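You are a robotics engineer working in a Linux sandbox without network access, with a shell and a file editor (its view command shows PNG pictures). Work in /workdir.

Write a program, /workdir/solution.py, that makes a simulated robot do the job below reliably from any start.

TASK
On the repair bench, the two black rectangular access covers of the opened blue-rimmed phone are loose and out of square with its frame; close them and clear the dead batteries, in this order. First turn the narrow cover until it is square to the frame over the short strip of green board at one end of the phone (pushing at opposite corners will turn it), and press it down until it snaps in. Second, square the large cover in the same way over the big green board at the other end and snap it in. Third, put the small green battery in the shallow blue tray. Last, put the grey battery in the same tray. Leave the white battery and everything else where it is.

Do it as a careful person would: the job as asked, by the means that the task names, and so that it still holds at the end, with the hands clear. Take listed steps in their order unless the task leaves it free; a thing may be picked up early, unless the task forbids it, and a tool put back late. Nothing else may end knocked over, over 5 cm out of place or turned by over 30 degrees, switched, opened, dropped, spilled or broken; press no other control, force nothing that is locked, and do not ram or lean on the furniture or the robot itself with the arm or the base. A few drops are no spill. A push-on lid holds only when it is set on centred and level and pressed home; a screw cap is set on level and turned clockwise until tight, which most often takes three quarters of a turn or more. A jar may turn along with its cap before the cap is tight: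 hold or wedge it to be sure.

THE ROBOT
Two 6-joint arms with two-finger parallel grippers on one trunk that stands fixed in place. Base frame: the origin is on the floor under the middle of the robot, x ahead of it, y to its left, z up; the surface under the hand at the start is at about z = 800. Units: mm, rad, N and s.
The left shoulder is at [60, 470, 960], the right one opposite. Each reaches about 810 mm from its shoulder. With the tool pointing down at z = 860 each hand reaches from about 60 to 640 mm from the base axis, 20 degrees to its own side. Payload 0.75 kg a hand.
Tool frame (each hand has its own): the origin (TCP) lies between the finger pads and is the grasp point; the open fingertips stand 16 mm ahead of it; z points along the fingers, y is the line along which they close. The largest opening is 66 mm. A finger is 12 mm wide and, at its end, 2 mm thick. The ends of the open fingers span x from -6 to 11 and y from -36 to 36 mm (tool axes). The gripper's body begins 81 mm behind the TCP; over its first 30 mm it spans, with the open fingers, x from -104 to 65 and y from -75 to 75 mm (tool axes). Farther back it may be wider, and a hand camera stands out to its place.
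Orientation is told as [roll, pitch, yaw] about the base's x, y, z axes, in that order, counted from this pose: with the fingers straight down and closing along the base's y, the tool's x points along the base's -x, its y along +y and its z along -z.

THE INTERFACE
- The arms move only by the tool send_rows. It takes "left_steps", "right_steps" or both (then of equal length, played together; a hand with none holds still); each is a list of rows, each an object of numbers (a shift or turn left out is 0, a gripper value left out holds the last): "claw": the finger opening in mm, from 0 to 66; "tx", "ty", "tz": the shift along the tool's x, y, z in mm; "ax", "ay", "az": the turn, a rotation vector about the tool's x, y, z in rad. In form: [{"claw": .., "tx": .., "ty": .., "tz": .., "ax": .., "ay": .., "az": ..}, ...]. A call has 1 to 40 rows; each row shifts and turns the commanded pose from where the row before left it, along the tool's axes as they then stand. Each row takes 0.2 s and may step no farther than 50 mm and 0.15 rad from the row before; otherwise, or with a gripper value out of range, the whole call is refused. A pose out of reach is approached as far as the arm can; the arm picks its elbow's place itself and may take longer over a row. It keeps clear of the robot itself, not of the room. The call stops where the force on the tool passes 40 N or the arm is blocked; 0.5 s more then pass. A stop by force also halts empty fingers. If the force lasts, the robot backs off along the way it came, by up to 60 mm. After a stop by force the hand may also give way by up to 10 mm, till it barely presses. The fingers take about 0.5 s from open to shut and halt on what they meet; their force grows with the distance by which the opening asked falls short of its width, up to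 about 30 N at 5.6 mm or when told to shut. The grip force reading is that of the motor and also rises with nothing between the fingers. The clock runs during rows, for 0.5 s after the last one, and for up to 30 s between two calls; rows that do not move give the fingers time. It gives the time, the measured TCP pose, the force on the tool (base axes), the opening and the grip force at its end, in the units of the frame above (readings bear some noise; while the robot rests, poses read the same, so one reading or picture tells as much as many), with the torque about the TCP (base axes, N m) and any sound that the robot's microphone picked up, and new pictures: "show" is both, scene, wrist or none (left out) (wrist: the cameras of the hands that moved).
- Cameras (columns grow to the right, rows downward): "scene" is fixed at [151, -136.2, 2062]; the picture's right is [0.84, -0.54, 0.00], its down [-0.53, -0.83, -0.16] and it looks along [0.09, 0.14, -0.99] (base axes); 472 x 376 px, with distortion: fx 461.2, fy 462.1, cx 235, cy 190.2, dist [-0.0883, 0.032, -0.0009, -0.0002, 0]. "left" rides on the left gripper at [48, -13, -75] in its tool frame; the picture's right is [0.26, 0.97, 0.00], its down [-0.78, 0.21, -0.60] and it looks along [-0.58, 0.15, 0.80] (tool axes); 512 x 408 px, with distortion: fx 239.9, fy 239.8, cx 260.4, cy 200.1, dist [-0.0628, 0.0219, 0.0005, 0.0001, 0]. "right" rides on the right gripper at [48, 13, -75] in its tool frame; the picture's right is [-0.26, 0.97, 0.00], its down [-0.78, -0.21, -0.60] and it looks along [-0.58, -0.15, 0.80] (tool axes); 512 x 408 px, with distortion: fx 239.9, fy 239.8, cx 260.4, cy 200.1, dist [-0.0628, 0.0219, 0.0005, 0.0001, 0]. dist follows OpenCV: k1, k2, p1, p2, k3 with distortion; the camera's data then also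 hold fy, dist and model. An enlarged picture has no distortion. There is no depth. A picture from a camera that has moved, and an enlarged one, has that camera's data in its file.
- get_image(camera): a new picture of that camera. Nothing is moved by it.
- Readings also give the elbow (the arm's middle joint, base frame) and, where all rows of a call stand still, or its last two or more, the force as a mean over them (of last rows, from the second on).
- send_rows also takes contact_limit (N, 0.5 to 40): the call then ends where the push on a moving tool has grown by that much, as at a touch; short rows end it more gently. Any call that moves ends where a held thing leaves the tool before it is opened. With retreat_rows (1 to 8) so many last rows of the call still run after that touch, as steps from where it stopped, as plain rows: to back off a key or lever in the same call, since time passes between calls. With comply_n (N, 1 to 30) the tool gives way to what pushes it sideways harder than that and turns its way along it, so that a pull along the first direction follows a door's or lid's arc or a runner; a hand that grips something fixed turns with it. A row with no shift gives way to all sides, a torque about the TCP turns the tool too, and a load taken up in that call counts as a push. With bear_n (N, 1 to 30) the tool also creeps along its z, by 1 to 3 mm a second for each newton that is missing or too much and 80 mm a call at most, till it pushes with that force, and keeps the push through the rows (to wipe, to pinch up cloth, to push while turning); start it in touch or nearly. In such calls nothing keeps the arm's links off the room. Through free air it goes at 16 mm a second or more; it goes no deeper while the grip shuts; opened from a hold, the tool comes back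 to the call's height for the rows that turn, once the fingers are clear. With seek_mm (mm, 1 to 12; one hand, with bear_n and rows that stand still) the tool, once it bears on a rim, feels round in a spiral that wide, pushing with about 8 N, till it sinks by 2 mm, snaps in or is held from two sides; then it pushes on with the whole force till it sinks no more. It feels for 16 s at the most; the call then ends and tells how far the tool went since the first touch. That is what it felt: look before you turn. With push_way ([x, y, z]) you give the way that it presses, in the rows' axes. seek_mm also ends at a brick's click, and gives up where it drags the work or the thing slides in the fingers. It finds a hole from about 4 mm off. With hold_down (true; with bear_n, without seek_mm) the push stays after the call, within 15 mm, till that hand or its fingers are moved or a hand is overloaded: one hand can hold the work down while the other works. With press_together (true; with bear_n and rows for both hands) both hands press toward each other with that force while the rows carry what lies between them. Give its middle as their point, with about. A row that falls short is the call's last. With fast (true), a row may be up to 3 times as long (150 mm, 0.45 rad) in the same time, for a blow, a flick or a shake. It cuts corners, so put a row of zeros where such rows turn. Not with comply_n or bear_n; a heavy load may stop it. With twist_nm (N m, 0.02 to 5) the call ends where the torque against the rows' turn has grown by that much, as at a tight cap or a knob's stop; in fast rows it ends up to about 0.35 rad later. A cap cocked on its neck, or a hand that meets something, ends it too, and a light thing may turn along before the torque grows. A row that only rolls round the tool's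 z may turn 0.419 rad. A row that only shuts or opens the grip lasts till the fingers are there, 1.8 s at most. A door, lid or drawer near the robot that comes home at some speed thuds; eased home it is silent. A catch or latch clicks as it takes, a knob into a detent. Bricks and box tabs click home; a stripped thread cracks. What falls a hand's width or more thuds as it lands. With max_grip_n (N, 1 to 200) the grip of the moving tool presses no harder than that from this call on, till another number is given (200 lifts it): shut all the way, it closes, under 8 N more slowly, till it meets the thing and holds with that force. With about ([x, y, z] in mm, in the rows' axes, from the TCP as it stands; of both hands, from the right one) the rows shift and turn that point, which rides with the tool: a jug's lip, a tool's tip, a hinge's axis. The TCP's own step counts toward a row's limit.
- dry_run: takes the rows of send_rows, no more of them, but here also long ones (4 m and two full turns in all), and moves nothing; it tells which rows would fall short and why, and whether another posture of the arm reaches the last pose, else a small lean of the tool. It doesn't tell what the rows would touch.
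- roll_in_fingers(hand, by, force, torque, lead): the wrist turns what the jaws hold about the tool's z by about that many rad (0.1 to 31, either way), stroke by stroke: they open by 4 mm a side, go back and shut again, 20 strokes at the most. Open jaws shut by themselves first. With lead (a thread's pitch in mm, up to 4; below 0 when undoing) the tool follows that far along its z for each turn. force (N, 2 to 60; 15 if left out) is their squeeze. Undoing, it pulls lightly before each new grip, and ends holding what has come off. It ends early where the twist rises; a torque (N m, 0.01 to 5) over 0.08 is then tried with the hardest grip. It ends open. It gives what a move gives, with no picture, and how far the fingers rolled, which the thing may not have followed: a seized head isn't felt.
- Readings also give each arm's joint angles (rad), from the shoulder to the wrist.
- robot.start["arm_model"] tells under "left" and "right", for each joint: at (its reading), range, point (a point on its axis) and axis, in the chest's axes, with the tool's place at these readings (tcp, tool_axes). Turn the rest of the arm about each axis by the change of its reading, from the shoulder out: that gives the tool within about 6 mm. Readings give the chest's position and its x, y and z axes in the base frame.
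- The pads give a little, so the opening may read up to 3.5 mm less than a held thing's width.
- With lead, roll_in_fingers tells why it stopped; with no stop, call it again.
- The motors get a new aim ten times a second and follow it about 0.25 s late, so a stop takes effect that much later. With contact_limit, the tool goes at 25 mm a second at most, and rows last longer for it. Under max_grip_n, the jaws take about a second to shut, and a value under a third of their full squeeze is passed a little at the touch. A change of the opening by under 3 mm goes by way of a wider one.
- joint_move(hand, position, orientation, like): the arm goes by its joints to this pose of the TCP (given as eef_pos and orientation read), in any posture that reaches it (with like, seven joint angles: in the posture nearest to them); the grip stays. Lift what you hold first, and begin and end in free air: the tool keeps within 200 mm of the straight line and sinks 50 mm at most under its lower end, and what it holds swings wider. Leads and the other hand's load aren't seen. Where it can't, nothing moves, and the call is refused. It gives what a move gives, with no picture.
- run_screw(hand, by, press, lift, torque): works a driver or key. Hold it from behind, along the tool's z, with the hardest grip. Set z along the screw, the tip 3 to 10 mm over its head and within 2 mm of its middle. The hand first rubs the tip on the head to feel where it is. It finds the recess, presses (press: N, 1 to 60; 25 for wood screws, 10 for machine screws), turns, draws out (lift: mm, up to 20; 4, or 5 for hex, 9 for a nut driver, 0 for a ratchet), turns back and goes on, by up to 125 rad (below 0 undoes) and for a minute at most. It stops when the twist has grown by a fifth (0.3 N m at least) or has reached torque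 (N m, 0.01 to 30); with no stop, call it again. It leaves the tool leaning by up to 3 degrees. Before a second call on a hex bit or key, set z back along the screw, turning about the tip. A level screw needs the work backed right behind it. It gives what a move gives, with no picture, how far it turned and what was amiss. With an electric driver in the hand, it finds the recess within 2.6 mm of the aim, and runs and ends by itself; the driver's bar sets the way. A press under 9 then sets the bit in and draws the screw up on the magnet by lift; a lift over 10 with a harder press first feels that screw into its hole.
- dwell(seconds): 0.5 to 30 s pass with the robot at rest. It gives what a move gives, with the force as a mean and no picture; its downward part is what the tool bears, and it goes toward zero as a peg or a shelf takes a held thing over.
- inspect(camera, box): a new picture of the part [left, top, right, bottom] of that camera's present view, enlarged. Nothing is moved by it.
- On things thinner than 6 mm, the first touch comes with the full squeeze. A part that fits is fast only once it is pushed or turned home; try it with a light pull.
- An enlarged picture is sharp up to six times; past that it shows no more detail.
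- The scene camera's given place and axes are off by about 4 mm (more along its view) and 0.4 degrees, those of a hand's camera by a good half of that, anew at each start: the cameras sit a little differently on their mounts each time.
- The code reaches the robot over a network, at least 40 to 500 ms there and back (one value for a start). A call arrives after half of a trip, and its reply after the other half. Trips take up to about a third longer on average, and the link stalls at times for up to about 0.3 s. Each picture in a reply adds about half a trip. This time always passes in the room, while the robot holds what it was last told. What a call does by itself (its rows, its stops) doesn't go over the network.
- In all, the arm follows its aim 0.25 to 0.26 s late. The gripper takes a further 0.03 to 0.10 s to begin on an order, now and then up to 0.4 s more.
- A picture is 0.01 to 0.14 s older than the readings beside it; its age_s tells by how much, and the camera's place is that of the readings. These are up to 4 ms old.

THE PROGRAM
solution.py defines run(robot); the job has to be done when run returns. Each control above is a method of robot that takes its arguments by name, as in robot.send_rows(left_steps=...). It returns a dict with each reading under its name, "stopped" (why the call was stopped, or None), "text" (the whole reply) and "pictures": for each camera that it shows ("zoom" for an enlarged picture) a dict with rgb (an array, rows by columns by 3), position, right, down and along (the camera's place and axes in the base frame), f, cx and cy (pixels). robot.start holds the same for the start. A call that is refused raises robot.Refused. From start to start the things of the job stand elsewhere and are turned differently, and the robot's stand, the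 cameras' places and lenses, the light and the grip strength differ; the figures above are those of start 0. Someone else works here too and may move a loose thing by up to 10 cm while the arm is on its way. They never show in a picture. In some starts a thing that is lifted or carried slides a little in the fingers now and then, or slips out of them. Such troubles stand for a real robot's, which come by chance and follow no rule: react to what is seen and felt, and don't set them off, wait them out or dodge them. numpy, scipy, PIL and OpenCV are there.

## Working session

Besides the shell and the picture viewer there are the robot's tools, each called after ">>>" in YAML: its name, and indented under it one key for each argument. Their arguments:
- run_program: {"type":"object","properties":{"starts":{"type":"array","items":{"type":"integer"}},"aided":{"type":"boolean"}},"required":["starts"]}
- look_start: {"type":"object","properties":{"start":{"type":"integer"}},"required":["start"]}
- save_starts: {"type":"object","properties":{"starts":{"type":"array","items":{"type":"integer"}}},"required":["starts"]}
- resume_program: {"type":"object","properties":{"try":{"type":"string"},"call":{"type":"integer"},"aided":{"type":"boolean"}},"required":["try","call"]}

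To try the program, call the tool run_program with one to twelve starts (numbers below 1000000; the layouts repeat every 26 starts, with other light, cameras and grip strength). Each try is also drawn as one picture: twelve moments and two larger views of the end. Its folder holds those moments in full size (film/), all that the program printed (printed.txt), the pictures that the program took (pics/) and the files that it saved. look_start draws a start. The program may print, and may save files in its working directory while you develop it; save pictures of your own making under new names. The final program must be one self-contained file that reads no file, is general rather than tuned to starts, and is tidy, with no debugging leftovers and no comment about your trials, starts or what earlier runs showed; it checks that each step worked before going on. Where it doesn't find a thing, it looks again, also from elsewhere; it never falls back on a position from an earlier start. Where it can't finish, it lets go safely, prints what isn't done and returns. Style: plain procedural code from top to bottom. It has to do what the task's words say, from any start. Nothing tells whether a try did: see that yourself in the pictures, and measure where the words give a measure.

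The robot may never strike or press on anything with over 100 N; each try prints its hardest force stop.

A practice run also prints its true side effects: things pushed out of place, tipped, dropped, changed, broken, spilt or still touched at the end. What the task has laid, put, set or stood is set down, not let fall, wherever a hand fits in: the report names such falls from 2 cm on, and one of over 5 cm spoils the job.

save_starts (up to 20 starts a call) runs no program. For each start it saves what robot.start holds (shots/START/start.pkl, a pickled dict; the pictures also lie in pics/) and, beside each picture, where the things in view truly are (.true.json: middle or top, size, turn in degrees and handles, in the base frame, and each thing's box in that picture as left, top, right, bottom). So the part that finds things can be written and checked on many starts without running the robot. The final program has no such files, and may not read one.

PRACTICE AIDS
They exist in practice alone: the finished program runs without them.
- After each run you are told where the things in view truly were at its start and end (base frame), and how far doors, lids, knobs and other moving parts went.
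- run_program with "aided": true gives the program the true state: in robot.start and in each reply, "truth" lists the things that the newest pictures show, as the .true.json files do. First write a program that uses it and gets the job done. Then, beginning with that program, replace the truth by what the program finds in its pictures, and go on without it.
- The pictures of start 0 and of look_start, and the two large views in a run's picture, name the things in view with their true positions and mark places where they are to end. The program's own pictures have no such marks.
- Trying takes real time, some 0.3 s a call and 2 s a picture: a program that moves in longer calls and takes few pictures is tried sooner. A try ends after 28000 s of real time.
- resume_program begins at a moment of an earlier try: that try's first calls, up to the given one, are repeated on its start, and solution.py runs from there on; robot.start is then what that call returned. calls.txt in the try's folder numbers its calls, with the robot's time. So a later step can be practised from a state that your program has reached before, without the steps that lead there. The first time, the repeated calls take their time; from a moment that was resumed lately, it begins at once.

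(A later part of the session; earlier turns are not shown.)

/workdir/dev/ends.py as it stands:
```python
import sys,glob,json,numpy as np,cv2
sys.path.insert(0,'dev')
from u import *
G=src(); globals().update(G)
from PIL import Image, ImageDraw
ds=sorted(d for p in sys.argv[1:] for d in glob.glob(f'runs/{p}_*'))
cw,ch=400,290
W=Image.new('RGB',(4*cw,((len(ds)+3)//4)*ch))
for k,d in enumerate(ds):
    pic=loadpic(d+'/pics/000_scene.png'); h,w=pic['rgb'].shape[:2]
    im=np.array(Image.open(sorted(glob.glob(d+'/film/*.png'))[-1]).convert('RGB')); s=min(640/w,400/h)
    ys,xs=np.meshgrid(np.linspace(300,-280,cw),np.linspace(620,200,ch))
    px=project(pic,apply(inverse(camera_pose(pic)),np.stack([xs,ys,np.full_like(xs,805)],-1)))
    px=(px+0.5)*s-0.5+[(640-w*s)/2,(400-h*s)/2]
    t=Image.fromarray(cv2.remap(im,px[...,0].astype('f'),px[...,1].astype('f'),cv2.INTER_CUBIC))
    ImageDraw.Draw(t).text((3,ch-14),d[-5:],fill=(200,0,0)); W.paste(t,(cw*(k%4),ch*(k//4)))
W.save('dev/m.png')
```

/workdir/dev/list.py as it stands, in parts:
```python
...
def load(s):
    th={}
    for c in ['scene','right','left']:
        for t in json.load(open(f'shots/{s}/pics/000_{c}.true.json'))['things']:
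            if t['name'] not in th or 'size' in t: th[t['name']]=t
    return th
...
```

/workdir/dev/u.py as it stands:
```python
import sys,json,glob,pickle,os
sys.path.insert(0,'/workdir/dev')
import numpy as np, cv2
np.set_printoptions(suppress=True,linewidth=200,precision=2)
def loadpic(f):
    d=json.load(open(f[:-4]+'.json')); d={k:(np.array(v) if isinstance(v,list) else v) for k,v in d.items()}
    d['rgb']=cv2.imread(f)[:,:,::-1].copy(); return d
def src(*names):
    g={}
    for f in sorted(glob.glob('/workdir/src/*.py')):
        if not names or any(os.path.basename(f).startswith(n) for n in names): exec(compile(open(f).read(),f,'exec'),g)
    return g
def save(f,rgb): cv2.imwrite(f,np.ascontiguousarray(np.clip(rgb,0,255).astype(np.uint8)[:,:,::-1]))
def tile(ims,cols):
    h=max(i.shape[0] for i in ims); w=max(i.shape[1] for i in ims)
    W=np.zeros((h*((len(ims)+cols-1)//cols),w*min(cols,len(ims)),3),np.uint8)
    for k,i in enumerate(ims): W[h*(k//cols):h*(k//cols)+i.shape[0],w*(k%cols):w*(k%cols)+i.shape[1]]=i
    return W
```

View /workdir/dev/m.png

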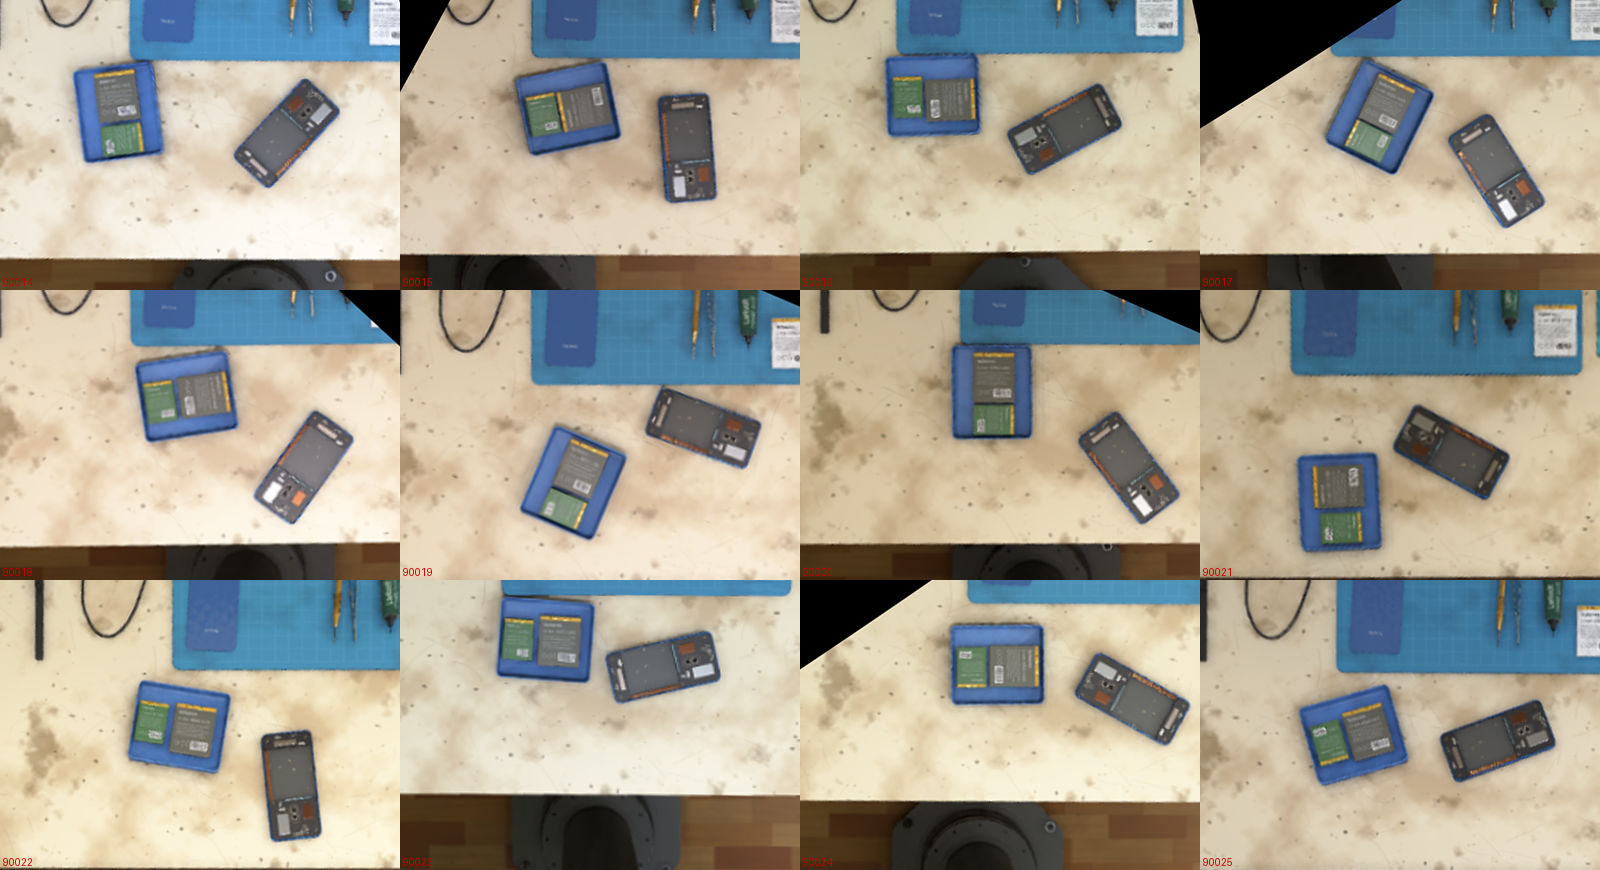

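>>> run_program:
  starts: [90026,90027,90028,90029,90030,90031,90032]

```text
start 90026: the program ran to its end; ended at 245 s after 113 calls; force stops 0; side effects: none; picture: runs/061_start90026/film.png
truly, at the start (base frame, mm): blue opened phone middle [357.0, -113.0, 804.0], turned -46.0 degrees; old green battery middle [267.0, 14.0, 802.0], turned -95.0 degrees; shallow blue tray middle [410.0, 130.0, 806.0], turned -159.0 degrees; worn grey battery middle [250.0, 112.0, 802.0], turned 55.0 degrees; board cover middle [407.0, -87.0, 809.0], turned 20.0 degrees; speaker cover middle [322.0, -147.0, 806.0], turned -81.0 degrees; long tweezers middle [589.0, -153.0, 807.0], turned -88.0 degrees; brass precision screwdriver middle [585.0, -129.0, 809.0], turned -94.0 degrees; work board middle [615.0, -100.0, 802.0], turned -90.0 degrees; new white battery middle [550.0, -270.0, 806.0], turned -90.0 degrees; full glue tube middle [598.0, -205.0, 812.0], turned -90.0 degrees; blue back cover middle [595.0, 50.0, 805.0], turned -93.0 degrees; orange opening pick middle [699.0, -157.0, 804.0], turned -70.0 degrees; board brush middle [570.0, 305.0, 807.0], turned -90.0 degrees; rubber band middle [710.0, -105.0, 805.0]; rubber band middle [710.0, -40.0, 805.0]
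truly, at the end (base frame, mm): blue opened phone middle [356.0, -114.0, 804.0], turned -46.0 degrees; old green battery middle [397.0, 163.0, 806.0], turned -70.0 degrees; shallow blue tray middle [412.0, 129.0, 806.0], turned -159.0 degrees; worn grey battery middle [420.0, 108.0, 806.0], turned 111.0 degrees; red probe lead middle [448.0, 559.0, 802.0]; black probe lead middle [476.0, 560.0, 802.0]; silver phone middle [590.0, -455.0, 804.0], turned -87.0 degrees; replacement display middle [590.0, -365.0, 801.0], turned -90.0 degrees; new white battery middle [550.0, -270.0, 806.0], turned -90.0 degrees; board brush middle [570.0, 305.0, 807.0], turned -90.0 degrees; speaker cover middle [308.0, -160.0, 805.0], turned -45.0 degrees; tool drawer middle [387.0, 461.0, 669.0], slid to 0.0 (shut 0.0, open 340.0); blue cleaning cloth middle [594.0, -568.0, 801.0]; full glue tube middle [598.0, -205.0, 812.0], turned -90.0 degrees; red probe middle [690.0, 495.0, 805.0], turned 90.0 degrees; board cover middle [390.0, -81.0, 805.0], turned -45.0 degrees
truly, parts that move: tool drawer slides from 0 (shut) to 340 (open) mm: 0 at the start, 0 to 0 on the way, 0 at the end
All done.

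start 90027: the program ran to its end; ended at 338 s after 180 calls; force stops 0; side effects: none; picture: runs/061_start90027/film.png
truly, at the start (base frame, mm): blue opened phone middle [503.0, -128.0, 804.0], turned -40.0 degrees; old green battery middle [376.0, -66.0, 802.0], turned -91.0 degrees; shallow blue tray middle [377.0, 73.0, 806.0], turned -21.0 degrees; worn grey battery middle [483.0, 217.0, 802.0], turned -165.0 degrees; speaker cover middle [472.0, -166.0, 806.0], turned -74.0 degrees; board cover middle [550.0, -97.0, 809.0], turned 26.0 degrees; board brush middle [670.0, 305.0, 807.0], turned -90.0 degrees; blue back cover middle [695.0, 50.0, 805.0], turned -93.0 degrees; iron cord middle [757.0, 203.0, 807.0]; tool drawer middle [487.0, 461.0, 669.0], slid to 0.0 (shut 0.0, open 340.0)
truly, at the end (base frame, mm): blue opened phone middle [490.0, -136.0, 804.0], turned -39.0 degrees; old green battery middle [362.0, 38.0, 806.0], turned -111.0 degrees; shallow blue tray middle [374.0, 74.0, 806.0], turned -21.0 degrees; worn grey battery middle [383.0, 95.0, 806.0], turned 158.0 degrees; red probe lead middle [548.0, 559.0, 802.0]; speaker cover middle [448.0, -187.0, 805.0], turned -39.0 degrees; black probe lead middle [576.0, 560.0, 802.0]; new white battery middle [650.0, -270.0, 806.0], turned -90.0 degrees; silver phone middle [690.0, -455.0, 804.0], turned -87.0 degrees; board brush middle [670.0, 305.0, 807.0], turned -90.0 degrees; replacement display middle [690.0, -365.0, 801.0], turned -90.0 degrees; board cover middle [520.0, -99.0, 805.0], turned -39.0 degrees; blue cleaning cloth middle [694.0, -568.0, 801.0]
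truly, parts that move: tool drawer slides from 0 (shut) to 340 (open) mm: 0 at the start, 0 to 0 on the way, 0 at the end
Setback: the right hand stopped in row 4 (right hand): the held thing left the tool.
All done.

start 90028: the program ran to its end; ended at 211 s after 114 calls; force stops 0; side effects: none; picture: runs/061_start90028/film.png
truly, at the start (base frame, mm): blue opened phone middle [312.0, -132.0, 804.0], turned -163.0 degrees; old green battery middle [296.0, 0.0, 802.0], turned -179.0 degrees; shallow blue tray middle [414.0, 70.0, 806.0], turned -5.0 degrees; worn grey battery middle [282.0, 230.0, 802.0], turned -77.0 degrees; speaker cover middle [297.0, -86.0, 806.0], turned 162.0 degrees; board cover middle [312.0, -189.0, 809.0], turned -97.0 degrees; long tweezers middle [589.0, -153.0, 807.0], turned -88.0 degrees; brass precision screwdriver middle [585.0, -129.0, 809.0], turned -94.0 degrees; work board middle [615.0, -100.0, 802.0], turned -90.0 degrees; blue back cover middle [595.0, 50.0, 805.0], turned -93.0 degrees; board brush middle [570.0, 305.0, 807.0], turned -90.0 degrees; full glue tube middle [598.0, -205.0, 812.0], turned -90.0 degrees; new white battery middle [550.0, -270.0, 806.0], turned -90.0 degrees; iron cord middle [657.0, 203.0, 807.0]; orange opening pick middle [699.0, -157.0, 804.0], turned -70.0 degrees; rubber band middle [710.0, -40.0, 805.0]
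truly, at the end (base frame, mm): blue opened phone middle [310.0, -133.0, 804.0], turned -163.0 degrees; old green battery middle [392.0, 167.0, 806.0], turned -94.0 degrees; shallow blue tray middle [390.0, 129.0, 806.0], turned -4.0 degrees; worn grey battery middle [387.0, 108.0, 806.0], turned -94.0 degrees; red probe lead middle [448.0, 559.0, 802.0]; black probe lead middle [476.0, 560.0, 802.0]; board cover middle [324.0, -178.0, 805.0], turned -163.0 degrees; silver phone middle [590.0, -455.0, 804.0], turned -87.0 degrees; new white battery middle [550.0, -270.0, 806.0], turned -90.0 degrees; replacement display middle [590.0, -365.0, 801.0], turned -90.0 degrees; board brush middle [570.0, 305.0, 807.0], turned -90.0 degrees; tool drawer middle [387.0, 461.0, 669.0], slid to 0.0 (shut 0.0, open 340.0); blue cleaning cloth middle [594.0, -568.0, 801.0]; full glue tube middle [598.0, -205.0, 812.0], turned -90.0 degrees; red probe middle [691.0, 495.0, 805.0], turned 90.0 degrees; black probe middle [691.0, 525.0, 805.0], turned 90.0 degrees
truly, parts that move: tool drawer slides from 0 (shut) to 340 (open) mm: 0 at the start, 0 to 0 on the way, 0 at the end; multimeter dial turns from 0 (shut) to 60 (open) degrees: 0 at the start, 0 to 0 on the way, 0 at the end
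Setback: the tray has moved.
All done.

start 90029: the program ran to its end; ended at 256 s after 122 calls; force stops 0; side effects: none; picture: runs/061_start90029/film.png
truly, at the start (base frame, mm): blue opened phone middle [411.0, -136.0, 804.0], turned -80.0 degrees; old green battery middle [325.0, 78.0, 802.0], turned 167.0 degrees; shallow blue tray middle [455.0, 57.0, 806.0], turned -26.0 degrees; worn grey battery middle [322.0, 223.0, 802.0], turned -11.0 degrees; speaker cover middle [363.0, -145.0, 806.0], turned -115.0 degrees; board cover middle [467.0, -143.0, 809.0], turned -14.0 degrees; board brush middle [620.0, 305.0, 807.0], turned -90.0 degrees; blue back cover middle [645.0, 50.0, 805.0], turned -93.0 degrees; iron cord middle [707.0, 203.0, 807.0]; long tweezers middle [639.0, -153.0, 807.0], turned -88.0 degrees; brass precision screwdriver middle [635.0, -129.0, 809.0], turned -94.0 degrees; new white battery middle [600.0, -270.0, 806.0], turned -90.0 degrees; red probe lead middle [498.0, 559.0, 802.0]
truly, at the end (base frame, mm): blue opened phone middle [407.0, -137.0, 804.0], turned -80.0 degrees; old green battery middle [471.0, 91.0, 806.0], turned -117.0 degrees; shallow blue tray middle [454.0, 57.0, 806.0], turned -26.0 degrees; worn grey battery middle [444.0, 38.0, 806.0], turned -116.0 degrees; red probe lead middle [498.0, 559.0, 802.0]; black probe lead middle [526.0, 560.0, 802.0]; speaker cover middle [343.0, -148.0, 805.0], turned -80.0 degrees; new white battery middle [600.0, -270.0, 806.0], turned -90.0 degrees; silver phone middle [640.0, -455.0, 804.0], turned -87.0 degrees; tool drawer middle [437.0, 461.0, 669.0], slid to 0.0 (shut 0.0, open 340.0); replacement display middle [640.0, -365.0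, 801.0], turned -90.0 degrees; board brush middle [620.0, 305.0, 807.0], turned -90.0 degrees; board cover middle [454.0, -128.0, 805.0], turned -80.0 degrees; blue cleaning cloth middle [644.0, -568.0, 801.0]; full glue tube middle [648.0, -205.0, 812.0], turned -90.0 degrees
truly, parts that move: tool drawer slides from 0 (shut) to 340 (open) mm: 0 at the start, 0 to 0 on the way, 0 at the end
All done.

start 90030: the program ran to its end; ended at 233 s after 130 calls; force stops 1, the hardest at 40 N; side effects: none; picture: runs/061_start90030/film.png
truly, at the start (base frame, mm): blue opened phone middle [329.0, -80.0, 804.0], turned 57.0 degrees; old green battery middle [303.0, 84.0, 802.0], turned -99.0 degrees; shallow blue tray middle [421.0, 104.0, 806.0], turned -177.0 degrees; worn grey battery middle [290.0, 298.0, 802.0], turned 114.0 degrees; board cover middle [292.0, -37.0, 809.0], turned 123.0 degrees; speaker cover middle [370.0, -106.0, 806.0], turned 23.0 degrees; long tweezers middle [589.0, -103.0, 807.0], turned -88.0 degrees; brass precision screwdriver middle [585.0, -79.0, 809.0], turned -94.0 degrees; new white battery middle [550.0, -220.0, 806.0], turned -90.0 degrees; full glue tube middle [598.0, -155.0, 812.0], turned -90.0 degrees; work board middle [615.0, -50.0, 802.0], turned -90.0 degrees; blue back cover middle [595.0, 100.0, 805.0], turned -93.0 degrees
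truly, at the end (base frame, mm): blue opened phone middle [329.0, -80.0, 804.0], turned 57.0 degrees; old green battery middle [423.0, 63.0, 806.0], turned -87.0 degrees; shallow blue tray middle [422.0, 102.0, 806.0], turned -177.0 degrees; worn grey battery middle [420.0, 123.0, 806.0], turned 92.0 degrees; red probe lead middle [448.0, 609.0, 802.0]; black probe lead middle [476.0, 610.0, 802.0]; board brush middle [570.0, 355.0, 807.0], turned -90.0 degrees; silver phone middle [590.0, -405.0, 804.0], turned -87.0 degrees; replacement display middle [590.0, -315.0, 801.0], turned -90.0 degrees; blue cleaning cloth middle [594.0, -518.0, 801.0]; new white battery middle [550.0, -220.0, 806.0], turned -90.0 degrees; tool drawer middle [387.0, 511.0, 669.0], slid to 0.0 (shut 0.0, open 340.0); speaker cover middle [385.0, -116.0, 805.0], turned 57.0 degrees; iron cord middle [657.0, 253.0, 807.0]; full glue tube middle [598.0, -155.0, 812.0], turned -90.0 degrees; board cover middle [289.0, -55.0, 805.0], turned 57.0 degrees
truly, parts that move: tare key slides from 0 (shut) to 2 (open) mm: -0 at the start, -0 to -0 on the way, -0 at the end; tool drawer slides from 0 (shut) to 340 (open) mm: 0 at the start, 0 to 0 on the way, 0 at the end
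Setback: the left hand stopped in row 1 (left hand): the force on the tool passed its limit at 40 N (the readings are from after the stop).
All done.

start 90031: the program ran to its end; ended at 425 s after 236 calls; force stops 0; side effects: none; picture: runs/061_start90031/film.png
truly, at the start (base frame, mm): blue opened phone middle [442.0, -73.0, 804.0], turned -18.0 degrees; old green battery middle [291.0, 15.0, 802.0], turned 139.0 degrees; shallow blue tray middle [454.0, 120.0, 806.0], turned -109.0 degrees; worn grey battery middle [340.0, 294.0, 802.0], turned 138.0 degrees; speaker cover middle [427.0, -120.0, 806.0], turned -53.0 degrees; board cover middle [475.0, -27.0, 809.0], turned 47.0 degrees; board brush middle [620.0, 355.0, 807.0], turned -90.0 degrees; long tweezers middle [639.0, -103.0, 807.0], turned -88.0 degrees; brass precision screwdriver middle [635.0, -79.0, 809.0], turned -94.0 degrees; new white battery middle [600.0, -220.0, 806.0], turned -90.0 degrees; iron cord middle [707.0, 253.0, 807.0]; full glue tube middle [648.0, -155.0, 812.0], turned -90.0 degrees; work board middle [665.0, -50.0, 802.0], turned -90.0 degrees; blue back cover middle [645.0, 100.0, 805.0], turned -93.0 degrees; red probe lead middle [498.0, 609.0, 802.0]; black probe lead middle [526.0, 610.0, 802.0]
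truly, at the end (base frame, mm): blue opened phone middle [437.0, -77.0, 804.0], turned -20.0 degrees; old green battery middle [410.0, 140.0, 806.0], turned 160.0 degrees; shallow blue tray middle [448.0, 126.0, 806.0], turned -109.0 degrees; worn grey battery middle [455.0, 137.0, 809.0], turned 161.0 degrees; red probe lead middle [498.0, 609.0, 802.0]; black probe lead middle [526.0, 610.0, 802.0]; speaker cover middle [414.0, -139.0, 805.0], turned -20.0 degrees; board brush middle [620.0, 355.0, 807.0], turned -90.0 degrees; silver phone middle [640.0, -405.0, 804.0], turned -87.0 degrees; tool drawer middle [437.0, 511.0, 669.0], slid to 0.0 (shut 0.0, open 340.0); replacement display middle [640.0, -315.0, 801.0], turned -90.0 degrees; blue cleaning cloth middle [644.0, -518.0, 801.0]; new white battery middle [600.0, -220.0, 806.0], turned -90.0 degrees
truly, parts that move: tool drawer slides from 0 (shut) to 340 (open) mm: 0 at the start, 0 to 0 on the way, 0 at the end; display drawer slides from 0 (shut) to 340 (open) mm: 0 at the start, 0 to 0 on the way, 0 at the end
Setback: the narrow cover is not in the fingers.
Setback: the phone has moved under the narrow cover.
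Setback: the left hand stopped in row 13 (left hand): the held thing left the tool.
Setback: the left hand stopped in row 6 (left hand): the held thing left the tool.
Setback: the left hand stopped in row 6 (left hand): the held thing left the tool.
Setback: the grey battery is not in the fingers.
All done.

start 90032: the program ran to its end; ended at 322 s after 188 calls; force stops 0; side effects: none; picture: runs/061_start90032/film.png
truly, at the start (base frame, mm): blue opened phone middle [463.0, -116.0, 804.0], turned -9.0 degrees; old green battery middle [343.0, 47.0, 802.0], turned -85.0 degrees; shallow blue tray middle [475.0, 196.0, 806.0], turned -92.0 degrees; worn grey battery middle [298.0, 133.0, 802.0], turned -161.0 degrees; speaker cover middle [456.0, -164.0, 806.0], turned -44.0 degrees; board cover middle [488.0, -65.0, 809.0], turned 57.0 degrees; long tweezers middle [639.0, -153.0, 807.0], turned -88.0 degrees; new white battery middle [600.0, -270.0, 806.0], turned -90.0 degrees; brass precision screwdriver middle [635.0, -129.0, 809.0], turned -94.0 degrees; full glue tube middle [648.0, -205.0, 812.0], turned -90.0 degrees; work board middle [665.0, -100.0, 802.0], turned -90.0 degrees; blue back cover middle [645.0, 50.0, 805.0], turned -93.0 degrees
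truly, at the end (base frame, mm): blue opened phone middle [461.0, -117.0, 804.0], turned -10.0 degrees; old green battery middle [478.0, 247.0, 806.0], turned -2.0 degrees; shallow blue tray middle [439.0, 249.0, 806.0], turned -92.0 degrees; worn grey battery middle [419.0, 249.0, 806.0], turned 178.0 degrees; red probe lead middle [498.0, 559.0, 802.0]; black probe lead middle [526.0, 560.0, 802.0]; speaker cover middle [450.0, -182.0, 805.0], turned -10.0 degrees; silver phone middle [640.0, -455.0, 804.0], turned -87.0 degrees; new white battery middle [600.0, -270.0, 806.0], turned -90.0 degrees; board brush middle [620.0, 305.0, 807.0], turned -90.0 degrees; replacement display middle [640.0, -365.0, 801.0], turned -90.0 degrees; blue cleaning cloth middle [644.0, -568.0, 801.0]; full glue tube middle [648.0, -205.0, 812.0], turned -90.0 degrees; board cover middle [469.0, -70.0, 805.0], turned -10.0 degrees
truly, parts that move: tool drawer slides from 0 (shut) to 340 (open) mm: 0 at the start, 0 to 0 on the way, 0 at the end
Setback: the large cover does not lie in the frame.
Setback: the tray has moved.
All done.
```

>>> run_program:
  starts: [90033,90034,90035,90036,90037,90038,90039]

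```text
start 90033: the program ran to its end; ended at 221 s after 121 calls; force stops 0; side effects: none; picture: runs/062_start90033/film.png
truly, at the start (base frame, mm): blue opened phone middle [339.0, -104.0, 804.0], turned -127.0 degrees; old green battery middle [353.0, 17.0, 802.0], turned -4.0 degrees; shallow blue tray middle [470.0, 60.0, 806.0], turned -90.0 degrees; worn grey battery middle [283.0, 214.0, 802.0], turned -13.0 degrees; speaker cover middle [299.0, -75.0, 806.0], turned -161.0 degrees; board cover middle [373.0, -149.0, 809.0], turned -61.0 degrees; long tweezers middle [639.0, -153.0, 807.0], turned -88.0 degrees; brass precision screwdriver middle [635.0, -129.0, 809.0], turned -94.0 degrees; new white battery middle [600.0, -270.0, 806.0], turned -90.0 degrees; work board middle [665.0, -100.0, 802.0], turned -90.0 degrees; full glue tube middle [648.0, -205.0, 812.0], turned -90.0 degrees; blue back cover middle [645.0, 50.0, 805.0], turned -93.0 degrees; board brush middle [620.0, 305.0, 807.0], turned -90.0 degrees
truly, at the end (base frame, mm): blue opened phone middle [337.0, -105.0, 804.0], turned -126.0 degrees; old green battery middle [432.0, 60.0, 806.0], turned 0.0 degrees; shallow blue tray middle [470.0, 60.0, 806.0], turned -90.0 degrees; worn grey battery middle [493.0, 60.0, 806.0], turned 1.0 degrees; red probe lead middle [498.0, 559.0, 802.0]; black probe lead middle [526.0, 560.0, 802.0]; board cover middle [375.0, -132.0, 805.0], turned -126.0 degrees; tool drawer middle [437.0, 461.0, 669.0], slid to 0.0 (shut 0.0, open 340.0); new white battery middle [600.0, -270.0, 806.0], turned -90.0 degrees; silver phone middle [640.0, -455.0, 804.0], turned -87.0 degrees; replacement display middle [640.0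, -365.0, 801.0], turned -90.0 degrees; board brush middle [620.0, 305.0, 807.0], turned -90.0 degrees; blue cleaning cloth middle [644.0, -568.0, 801.0]; speaker cover middle [284.0, -66.0, 805.0], turned -126.0 degrees; full glue tube middle [648.0, -205.0, 812.0], turned -90.0 degrees
truly, parts that move: tool drawer slides from 0 (shut) to 340 (open) mm: 0 at the start, 0 to 0 on the way, 0 at the end; display drawer slides from 0 (shut) to 340 (open) mm: 0 at the start, 0 to 0 on the way, 0 at the end
All done.

start 90034: the program ran to its end; ended at 198 s after 109 calls; force stops 0; side effects: none; picture: runs/062_start90034/film.png
truly, at the start (base frame, mm): blue opened phone middle [429.0, -106.0, 804.0], turned -61.0 degrees; old green battery middle [402.0, 136.0, 802.0], turned -102.0 degrees; shallow blue tray middle [511.0, 96.0, 806.0], turned -177.0 degrees; worn grey battery middle [418.0, 228.0, 802.0], turned 7.0 degrees; speaker cover middle [386.0, -130.0, 806.0], turned -96.0 degrees; board cover middle [484.0, -94.0, 809.0], turned 5.0 degrees
truly, at the end (base frame, mm): blue opened phone middle [427.0, -107.0, 804.0], turned -61.0 degrees; old green battery middle [510.0, 134.0, 806.0], turned -87.0 degrees; shallow blue tray middle [514.0, 96.0, 806.0], turned -177.0 degrees; worn grey battery middle [514.0, 74.0, 806.0], turned -87.0 degrees; red probe lead middle [548.0, 559.0, 802.0]; black probe lead middle [576.0, 560.0, 802.0]; speaker cover middle [370.0, -139.0, 805.0], turned -61.0 degrees; new white battery middle [650.0, -270.0, 806.0], turned -90.0 degrees; silver phone middle [690.0, -455.0, 804.0], turned -87.0 degrees; replacement display middle [690.0, -365.0, 801.0], turned -90.0 degrees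; board cover middle [469.0, -84.0, 805.0], turned -61.0 degrees; blue cleaning cloth middle [694.0, -568.0, 801.0]
truly, parts that move: tool drawer slides from 0 (shut) to 340 (open) mm: 0 at the start, 0 to 0 on the way, 0 at the end
All done.

start 90035: the program ran to its end; ended at 301 s after 151 calls; force stops 0; side effects: none; picture: runs/062_start90035/film.png
truly, at the start (base frame, mm): blue opened phone middle [474.0, -135.0, 804.0], turned -77.0 degrees; old green battery middle [381.0, -8.0, 802.0], turned 21.0 degrees; shallow blue tray middle [519.0, 39.0, 806.0], turned 4.0 degrees; worn grey battery middle [492.0, 205.0, 802.0], turned 91.0 degrees; speaker cover middle [426.0, -146.0, 806.0], turned -112.0 degrees; board cover middle [530.0, -139.0, 809.0], turned -12.0 degrees; long tweezers middle [689.0, -153.0, 807.0], turned -88.0 degrees; new white battery middle [650.0, -270.0, 806.0], turned -90.0 degrees; brass precision screwdriver middle [685.0, -129.0, 809.0], turned -94.0 degrees
truly, at the end (base frame, mm): blue opened phone middle [466.0, -139.0, 804.0], turned -77.0 degrees; old green battery middle [516.0, 77.0, 806.0], turned -86.0 degrees; shallow blue tray middle [518.0, 39.0, 806.0], turned 4.0 degrees; worn grey battery middle [520.0, 15.0, 806.0], turned 4.0 degrees; speaker cover middle [402.0, -154.0, 805.0], turned -77.0 degrees; board cover middle [512.0, -128.0, 805.0], turned -77.0 degrees; new white battery middle [650.0, -270.0, 806.0], turned -90.0 degrees; silver phone middle [690.0, -455.0, 804.0], turned -87.0 degrees; replacement display middle [690.0, -365.0, 801.0], turned -90.0 degrees; blue cleaning cloth middle [694.0, -568.0, 801.0]
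truly, parts that move: tool drawer slides from 0 (shut) to 340 (open) mm: 0 at the start, 0 to 0 on the way, 0 at the end
All done.

start 90036: the program ran to its end; ended at 260 s after 141 calls; force stops 1, the hardest at 40 N; side effects: none; picture: runs/062_start90036/film.png
truly, at the start (base frame, mm): blue opened phone middle [364.0, -90.0, 804.0], turned 149.0 degrees; old green battery middle [245.0, 93.0, 802.0], turned -75.0 degrees; shallow blue tray middle [408.0, 92.0, 806.0], turned -104.0 degrees; worn grey battery middle [289.0, 310.0, 802.0], turned -74.0 degrees; speaker cover middle [388.0, -48.0, 806.0], turned 115.0 degrees; board cover middle [322.0, -128.0, 809.0], turned -145.0 degrees; long tweezers middle [589.0, -103.0, 807.0], turned -88.0 degrees; brass precision screwdriver middle [585.0, -79.0, 809.0], turned -94.0 degrees; new white battery middle [550.0, -220.0, 806.0], turned -90.0 degrees; full glue tube middle [598.0, -155.0, 812.0], turned -90.0 degrees; work board middle [615.0, -50.0, 802.0], turned -90.0 degrees; board brush middle [570.0, 355.0, 807.0], turned -90.0 degrees; blue back cover middle [595.0, 100.0, 805.0], turned -93.0 degrees; red probe lead middle [448.0, 609.0, 802.0]; black probe lead middle [476.0, 610.0, 802.0]; iron cord middle [657.0, 253.0, 807.0]
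truly, at the end (base frame, mm): blue opened phone middle [362.0, -90.0, 804.0], turned 150.0 degrees; old green battery middle [444.0, 80.0, 806.0], turned -14.0 degrees; shallow blue tray middle [407.0, 85.0, 806.0], turned -103.0 degrees; worn grey battery middle [383.0, 94.0, 806.0], turned -104.0 degrees; red probe lead middle [448.0, 609.0, 802.0]; board brush middle [570.0, 355.0, 807.0], turned -90.0 degrees; silver phone middle [590.0, -405.0, 804.0], turned -87.0 degrees; blue cleaning cloth middle [594.0, -518.0, 801.0]; replacement display middle [590.0, -315.0, 801.0], turned -90.0 degrees; new white battery middle [550.0, -220.0, 806.0], turned -90.0 degrees; tool drawer middle [387.0, 511.0, 669.0], slid to 0.0 (shut 0.0, open 340.0); board cover middle [339.0, -131.0, 805.0], turned 150.0 degrees; iron cord middle [657.0, 253.0, 807.0]; full glue tube middle [598.0, -155.0, 812.0], turned -90.0 degrees; gold phone chassis middle [720.0, 445.0, 803.0], turned -90.0 degrees; parcel scale middle [650.0, -650.0, 810.0], turned -90.0 degrees
truly, parts that move: tool drawer slides from 0 (shut) to 340 (open) mm: 0 at the start, 0 to 0 on the way, 0 at the end; display drawer slides from 0 (shut) to 340 (open) mm: 0 at the start, 0 to 0 on the way, 0 at the end
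Setback: the left hand stopped in row 1 (left hand): the force on the tool passed its limit at 40 N (the readings are from after the stop).
All done.

start 90037: the program ran to its end; ended at 207 s after 112 calls; force stops 0; side effects: none; picture: runs/062_start90037/film.png
truly, at the start (base frame, mm): blue opened phone middle [436.0, -137.0, 804.0], turned -117.0 degrees; old green battery middle [330.0, 38.0, 802.0], turned -165.0 degrees; shallow blue tray middle [547.0, 195.0, 806.0], turned -3.0 degrees; worn grey battery middle [386.0, 223.0, 802.0], turned 47.0 degrees; speaker cover middle [392.0, -116.0, 806.0], turned -151.0 degrees; board cover middle [477.0, -176.0, 809.0], turned -51.0 degrees; board brush middle [670.0, 305.0, 807.0], turned -90.0 degrees
truly, at the end (base frame, mm): blue opened phone middle [435.0, -136.0, 804.0], turned -117.0 degrees; old green battery middle [550.0, 232.0, 806.0], turned -94.0 degrees; shallow blue tray middle [547.0, 195.0, 806.0], turned -3.0 degrees; worn grey battery middle [545.0, 171.0, 806.0], turned 177.0 degrees; red probe lead middle [548.0, 559.0, 802.0]; black probe lead middle [576.0, 560.0, 802.0]; board cover middle [477.0, -158.0, 805.0], turned -117.0 degrees; speaker cover middle [376.0, -106.0, 805.0], turned -116.0 degrees; new white battery middle [650.0, -270.0, 806.0], turned -90.0 degrees; silver phone middle [690.0, -455.0, 804.0], turned -87.0 degrees; board brush middle [670.0, 305.0, 807.0], turned -90.0 degrees; replacement display middle [690.0, -365.0, 801.0], turned -90.0 degrees
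truly, parts that move: tool drawer slides from 0 (shut) to 340 (open) mm: 0 at the start, 0 to 0 on the way, 0 at the end; soldering station key slides from 0 (shut) to 2 (open) mm: -0 at the start, -0 to -0 on the way, -0 at the end
All done.

start 90038: the program ran to its end; ended at 350 s after 179 calls; force stops 0; side effects: none; picture: runs/062_start90038/film.png
truly, at the start (base frame, mm): blue opened phone middle [371.0, -143.0, 804.0], turned -90.0 degrees; old green battery middle [284.0, -15.0, 802.0], turned -110.0 degrees; shallow blue tray middle [463.0, 74.0, 806.0], turned -174.0 degrees; worn grey battery middle [320.0, 174.0, 802.0], turned -10.0 degrees; speaker cover middle [322.0, -144.0, 806.0], turned -124.0 degrees; board cover middle [425.0, -159.0, 809.0], turned -24.0 degrees; long tweezers middle [639.0, -203.0, 807.0], turned -88.0 degrees; board brush middle [620.0, 255.0, 807.0], turned -90.0 degrees; blue back cover middle [645.0, 0.0, 805.0], turned -93.0 degrees; brass precision screwdriver middle [635.0, -179.0, 809.0], turned -94.0 degrees; work board middle [665.0, -150.0, 802.0], turned -90.0 degrees; new white battery middle [600.0, -320.0, 806.0], turned -90.0 degrees; red probe lead middle [498.0, 509.0, 802.0]; full glue tube middle [648.0, -255.0, 812.0], turned -90.0 degrees; black probe lead middle [526.0, 510.0, 802.0]; iron cord middle [707.0, 153.0, 807.0]
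truly, at the end (base frame, mm): blue opened phone middle [367.0, -146.0, 804.0], turned -89.0 degrees; old green battery middle [449.0, 117.0, 806.0], turned -86.0 degrees; shallow blue tray middle [451.0, 81.0, 806.0], turned -176.0 degrees; worn grey battery middle [453.0, 56.0, 806.0], turned 4.0 degrees; red probe lead middle [498.0, 509.0, 802.0]; black probe lead middle [526.0, 510.0, 802.0]; new white battery middle [600.0, -320.0, 806.0], turned -90.0 degrees; speaker cover middle [301.0, -147.0, 805.0], turned -88.0 degrees; board cover middle [414.0, -145.0, 805.0], turned -89.0 degrees; tool drawer middle [437.0, 411.0, 669.0], slid to 0.0 (shut 0.0, open 340.0); replacement display middle [640.0, -415.0, 801.0], turned -90.0 degrees; silver phone middle [640.0, -505.0, 804.0], turned -87.0 degrees; board brush middle [620.0, 255.0, 807.0], turned -90.0 degrees; full glue tube middle [648.0, -255.0, 812.0], turned -90.0 degrees; long tweezers middle [639.0, -203.0, 807.0], turned -88.0 degrees; blue cleaning cloth middle [644.0, -618.0, 801.0]
truly, parts that move: tool drawer slides from 0 (shut) to 340 (open) mm: 0 at the start, 0 to 0 on the way, 0 at the end; multimeter dial turns from 0 (shut) to 60 (open) degrees: 0 at the start, 0 to 0 on the way, 0 at the end; display drawer slides from 0 (shut) to 340 (open) mm: 0 at the start, 0 to 0 on the way, 0 at the end
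Setback: the right hand stopped in row 6 (right hand): the held thing left the tool.
Setback: the left hand stopped in row 12 (left hand): the held thing left the tool.
All done.

start 90039: the program ran to its end; ended at 291 s after 143 calls; force stops 0; side effects: none; picture: runs/062_start90039/film.png
truly, at the start (base frame, mm): blue opened phone middle [460.0, -101.0, 804.0], turned 18.0 degrees; old green battery middle [345.0, 51.0, 802.0], turned -1.0 degrees; shallow blue tray middle [513.0, 109.0, 806.0], turned -94.0 degrees; worn grey battery middle [356.0, 205.0, 802.0], turned -135.0 degrees; board cover middle [458.0, -44.0, 809.0], turned 84.0 degrees; speaker cover middle [476.0, -147.0, 806.0], turned -16.0 degrees; long tweezers middle [689.0, -153.0, 807.0], turned -88.0 degrees; new white battery middle [650.0, -270.0, 806.0], turned -90.0 degrees; brass precision screwdriver middle [685.0, -129.0, 809.0], turned -94.0 degrees; full glue tube middle [698.0, -205.0, 812.0], turned -90.0 degrees; work board middle [715.0, -100.0, 802.0], turned -90.0 degrees; blue back cover middle [695.0, 50.0, 805.0], turned -93.0 degrees
truly, at the end (base frame, mm): blue opened phone middle [458.0, -102.0, 804.0], turned 19.0 degrees; old green battery middle [474.0, 110.0, 806.0], turned -5.0 degrees; shallow blue tray middle [513.0, 109.0, 806.0], turned -94.0 degrees; worn grey battery middle [535.0, 106.0, 806.0], turned -94.0 degrees; red probe lead middle [548.0, 559.0, 802.0]; black probe lead middle [576.0, 560.0, 802.0]; speaker cover middle [479.0, -164.0, 805.0], turned 19.0 degrees; new white battery middle [650.0, -270.0, 806.0], turned -90.0 degrees; silver phone middle [690.0, -455.0, 804.0], turned -87.0 degrees; replacement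 display middle [690.0, -365.0, 801.0], turned -90.0 degrees; board brush middle [670.0, 305.0, 807.0], turned -90.0 degrees; board cover middle [443.0, -57.0, 805.0], turned 19.0 degrees; blue cleaning cloth middle [694.0, -568.0, 801.0]
truly, parts that move: tool drawer slides from 0 (shut) to 340 (open) mm: 0 at the start, 0 to 0 on the way, 0 at the end
Setback: the left hand stopped in row 7 (left hand): the held thing left the tool.
All done.
```

```bash
cd /workdir; python3 dev/ends.py 061 062; for s in 061_start90030 062_start90036; do echo $s; awk '{printf "%s:%s%.1f ",$1,substr($4,1,1),$2-p; p=$2}' runs/$s/calls.txt | cut -c380-; echo; python3 - <<E
import glob,json
for f in sorted(glob.glob('runs/$s/pics/*left.json'))[1:]:
    j=json.load(open(f)); print(f[-13:-10],[round(x) for x in j['position']],end=' | ')
print()
E
done
```

```text
061_start90030
2.9 50:s2.5 51:s2.6 52:g0.1 53:s3.0 54:g0.2 55:s1.9 56:s1.8 57:s1.0 58:s1.2 59:g0.1 60:s2.1 61:g0.1 62:s2.0 63:s5.5 64:s1.3 65:s1.1 66:g0.2 67:s3.8 68:s4.1 69:g0.2 70:s5.4 71:g0.2 72:s4.6 73:g0.2 74:s1.8 75:g0.2 76:s1.6 77:s2.5 78:s2.5 79:s1.7 80:s1.9 81:s2.6 82:g0.1 83:s3.0 84:g0.2 85:s2.9 86:g0.2 87:s1.5 88:s1.7 89:s1.6 90:s1.4 91:g0.2 92:s2.9 93:g0.2 94:s4.5 95:g0.2 96:s2.6 97:g0.2 98:s2.0 99:g0.2 100:s1.6 101:s2.5 102:s1.0 103:s1.7 104:s1.5 105:s1.1 106:s2.6 107:s2.5 108:s4.5 109:g0.2 110:s4.4 111:g0.2 112:s2.7 113:g0.1 114:s1.9 115:g0.1 116:s1.7 117:s2.5 118:s2.5 119:s1.7 120:s1.9 121:s3.8 122:g0.2 123:s2.8 124:g0.2 125:s1.2 126:s1.8 127:s1.5 128:s1.1 129:g0.2 130:s3.2 

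088 [292, 133, 953] | 091 [372, 92, 952] | 093 [292, 122, 935] | 095 [290, 122, 904] | 104 [406, 106, 912] | 106 [404, 106, 899] | 109 [406, 101, 898] | 114 [405, 99, 952] | 117 [253, 339, 948] | 119 [370, 84, 951] | 121 [251, 260, 936] | 124 [250, 267, 905] | 135 [257, 336, 948] | 138 [373, 84, 948] | 140 [251, 264, 936] | 142 [250, 269, 904] | 150 [372, 107, 911] | 152 [372, 109, 898] | 158 [372, 107, 951] | 
062_start90036
1.3 50:s3.1 51:g0.2 52:s3.1 53:g0.1 54:s3.1 55:s2.5 56:g0.1 57:s2.8 58:s2.5 59:g0.1 60:s3.0 61:s2.4 62:s2.5 63:g0.1 64:s1.9 65:s1.5 66:s1.0 67:s1.0 68:g0.2 69:s2.0 70:g0.1 71:s2.3 72:s5.5 73:s1.5 74:s1.0 75:g0.1 76:s6.4 77:s3.5 78:g0.1 79:s3.6 80:g0.2 81:s2.2 82:g0.1 83:s1.8 84:g0.1 85:s1.6 86:s2.4 87:s2.5 88:s1.6 89:s2.1 90:s3.5 91:g0.1 92:s3.1 93:s2.5 94:g0.1 95:s1.8 96:s1.6 97:s1.5 98:s1.0 99:g0.2 100:s3.1 101:g0.2 102:s4.1 103:g0.2 104:s5.0 105:g0.2 106:s1.6 107:g0.1 108:s1.6 109:s2.4 110:s0.9 111:s1.6 112:s1.5 113:s1.0 114:s2.5 115:s2.4 116:s4.1 117:g0.2 118:s3.7 119:g0.1 120:s5.1 121:g0.1 122:s1.6 123:g0.1 124:s1.6 125:s2.5 126:s1.6 127:s2.1 128:s4.1 129:g0.1 130:s2.8 131:s2.4 132:g0.2 133:s2.8 134:s2.4 135:g0.2 136:s1.7 137:s1.4 138:s1.5 139:s1.2 140:g0.1 141:s3.4 

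100 [216, 139, 949] | 102 [400, 142, 951] | 104 [219, 125, 933] | 107 [218, 124, 904] | 115 [396, 75, 909] | 119 [395, 76, 899] | 124 [394, 76, 946] | 126 [255, 353, 946] | 129 [402, 129, 951] | 131 [246, 282, 932] | 134 [246, 283, 902] | 145 [262, 347, 948] | 147 [402, 129, 948] | 150 [245, 286, 931] | 152 [245, 285, 903] | 159 [333, 89, 908] | 162 [333, 88, 897] | 165 [334, 88, 897] | 171 [330, 90, 945] | 
```

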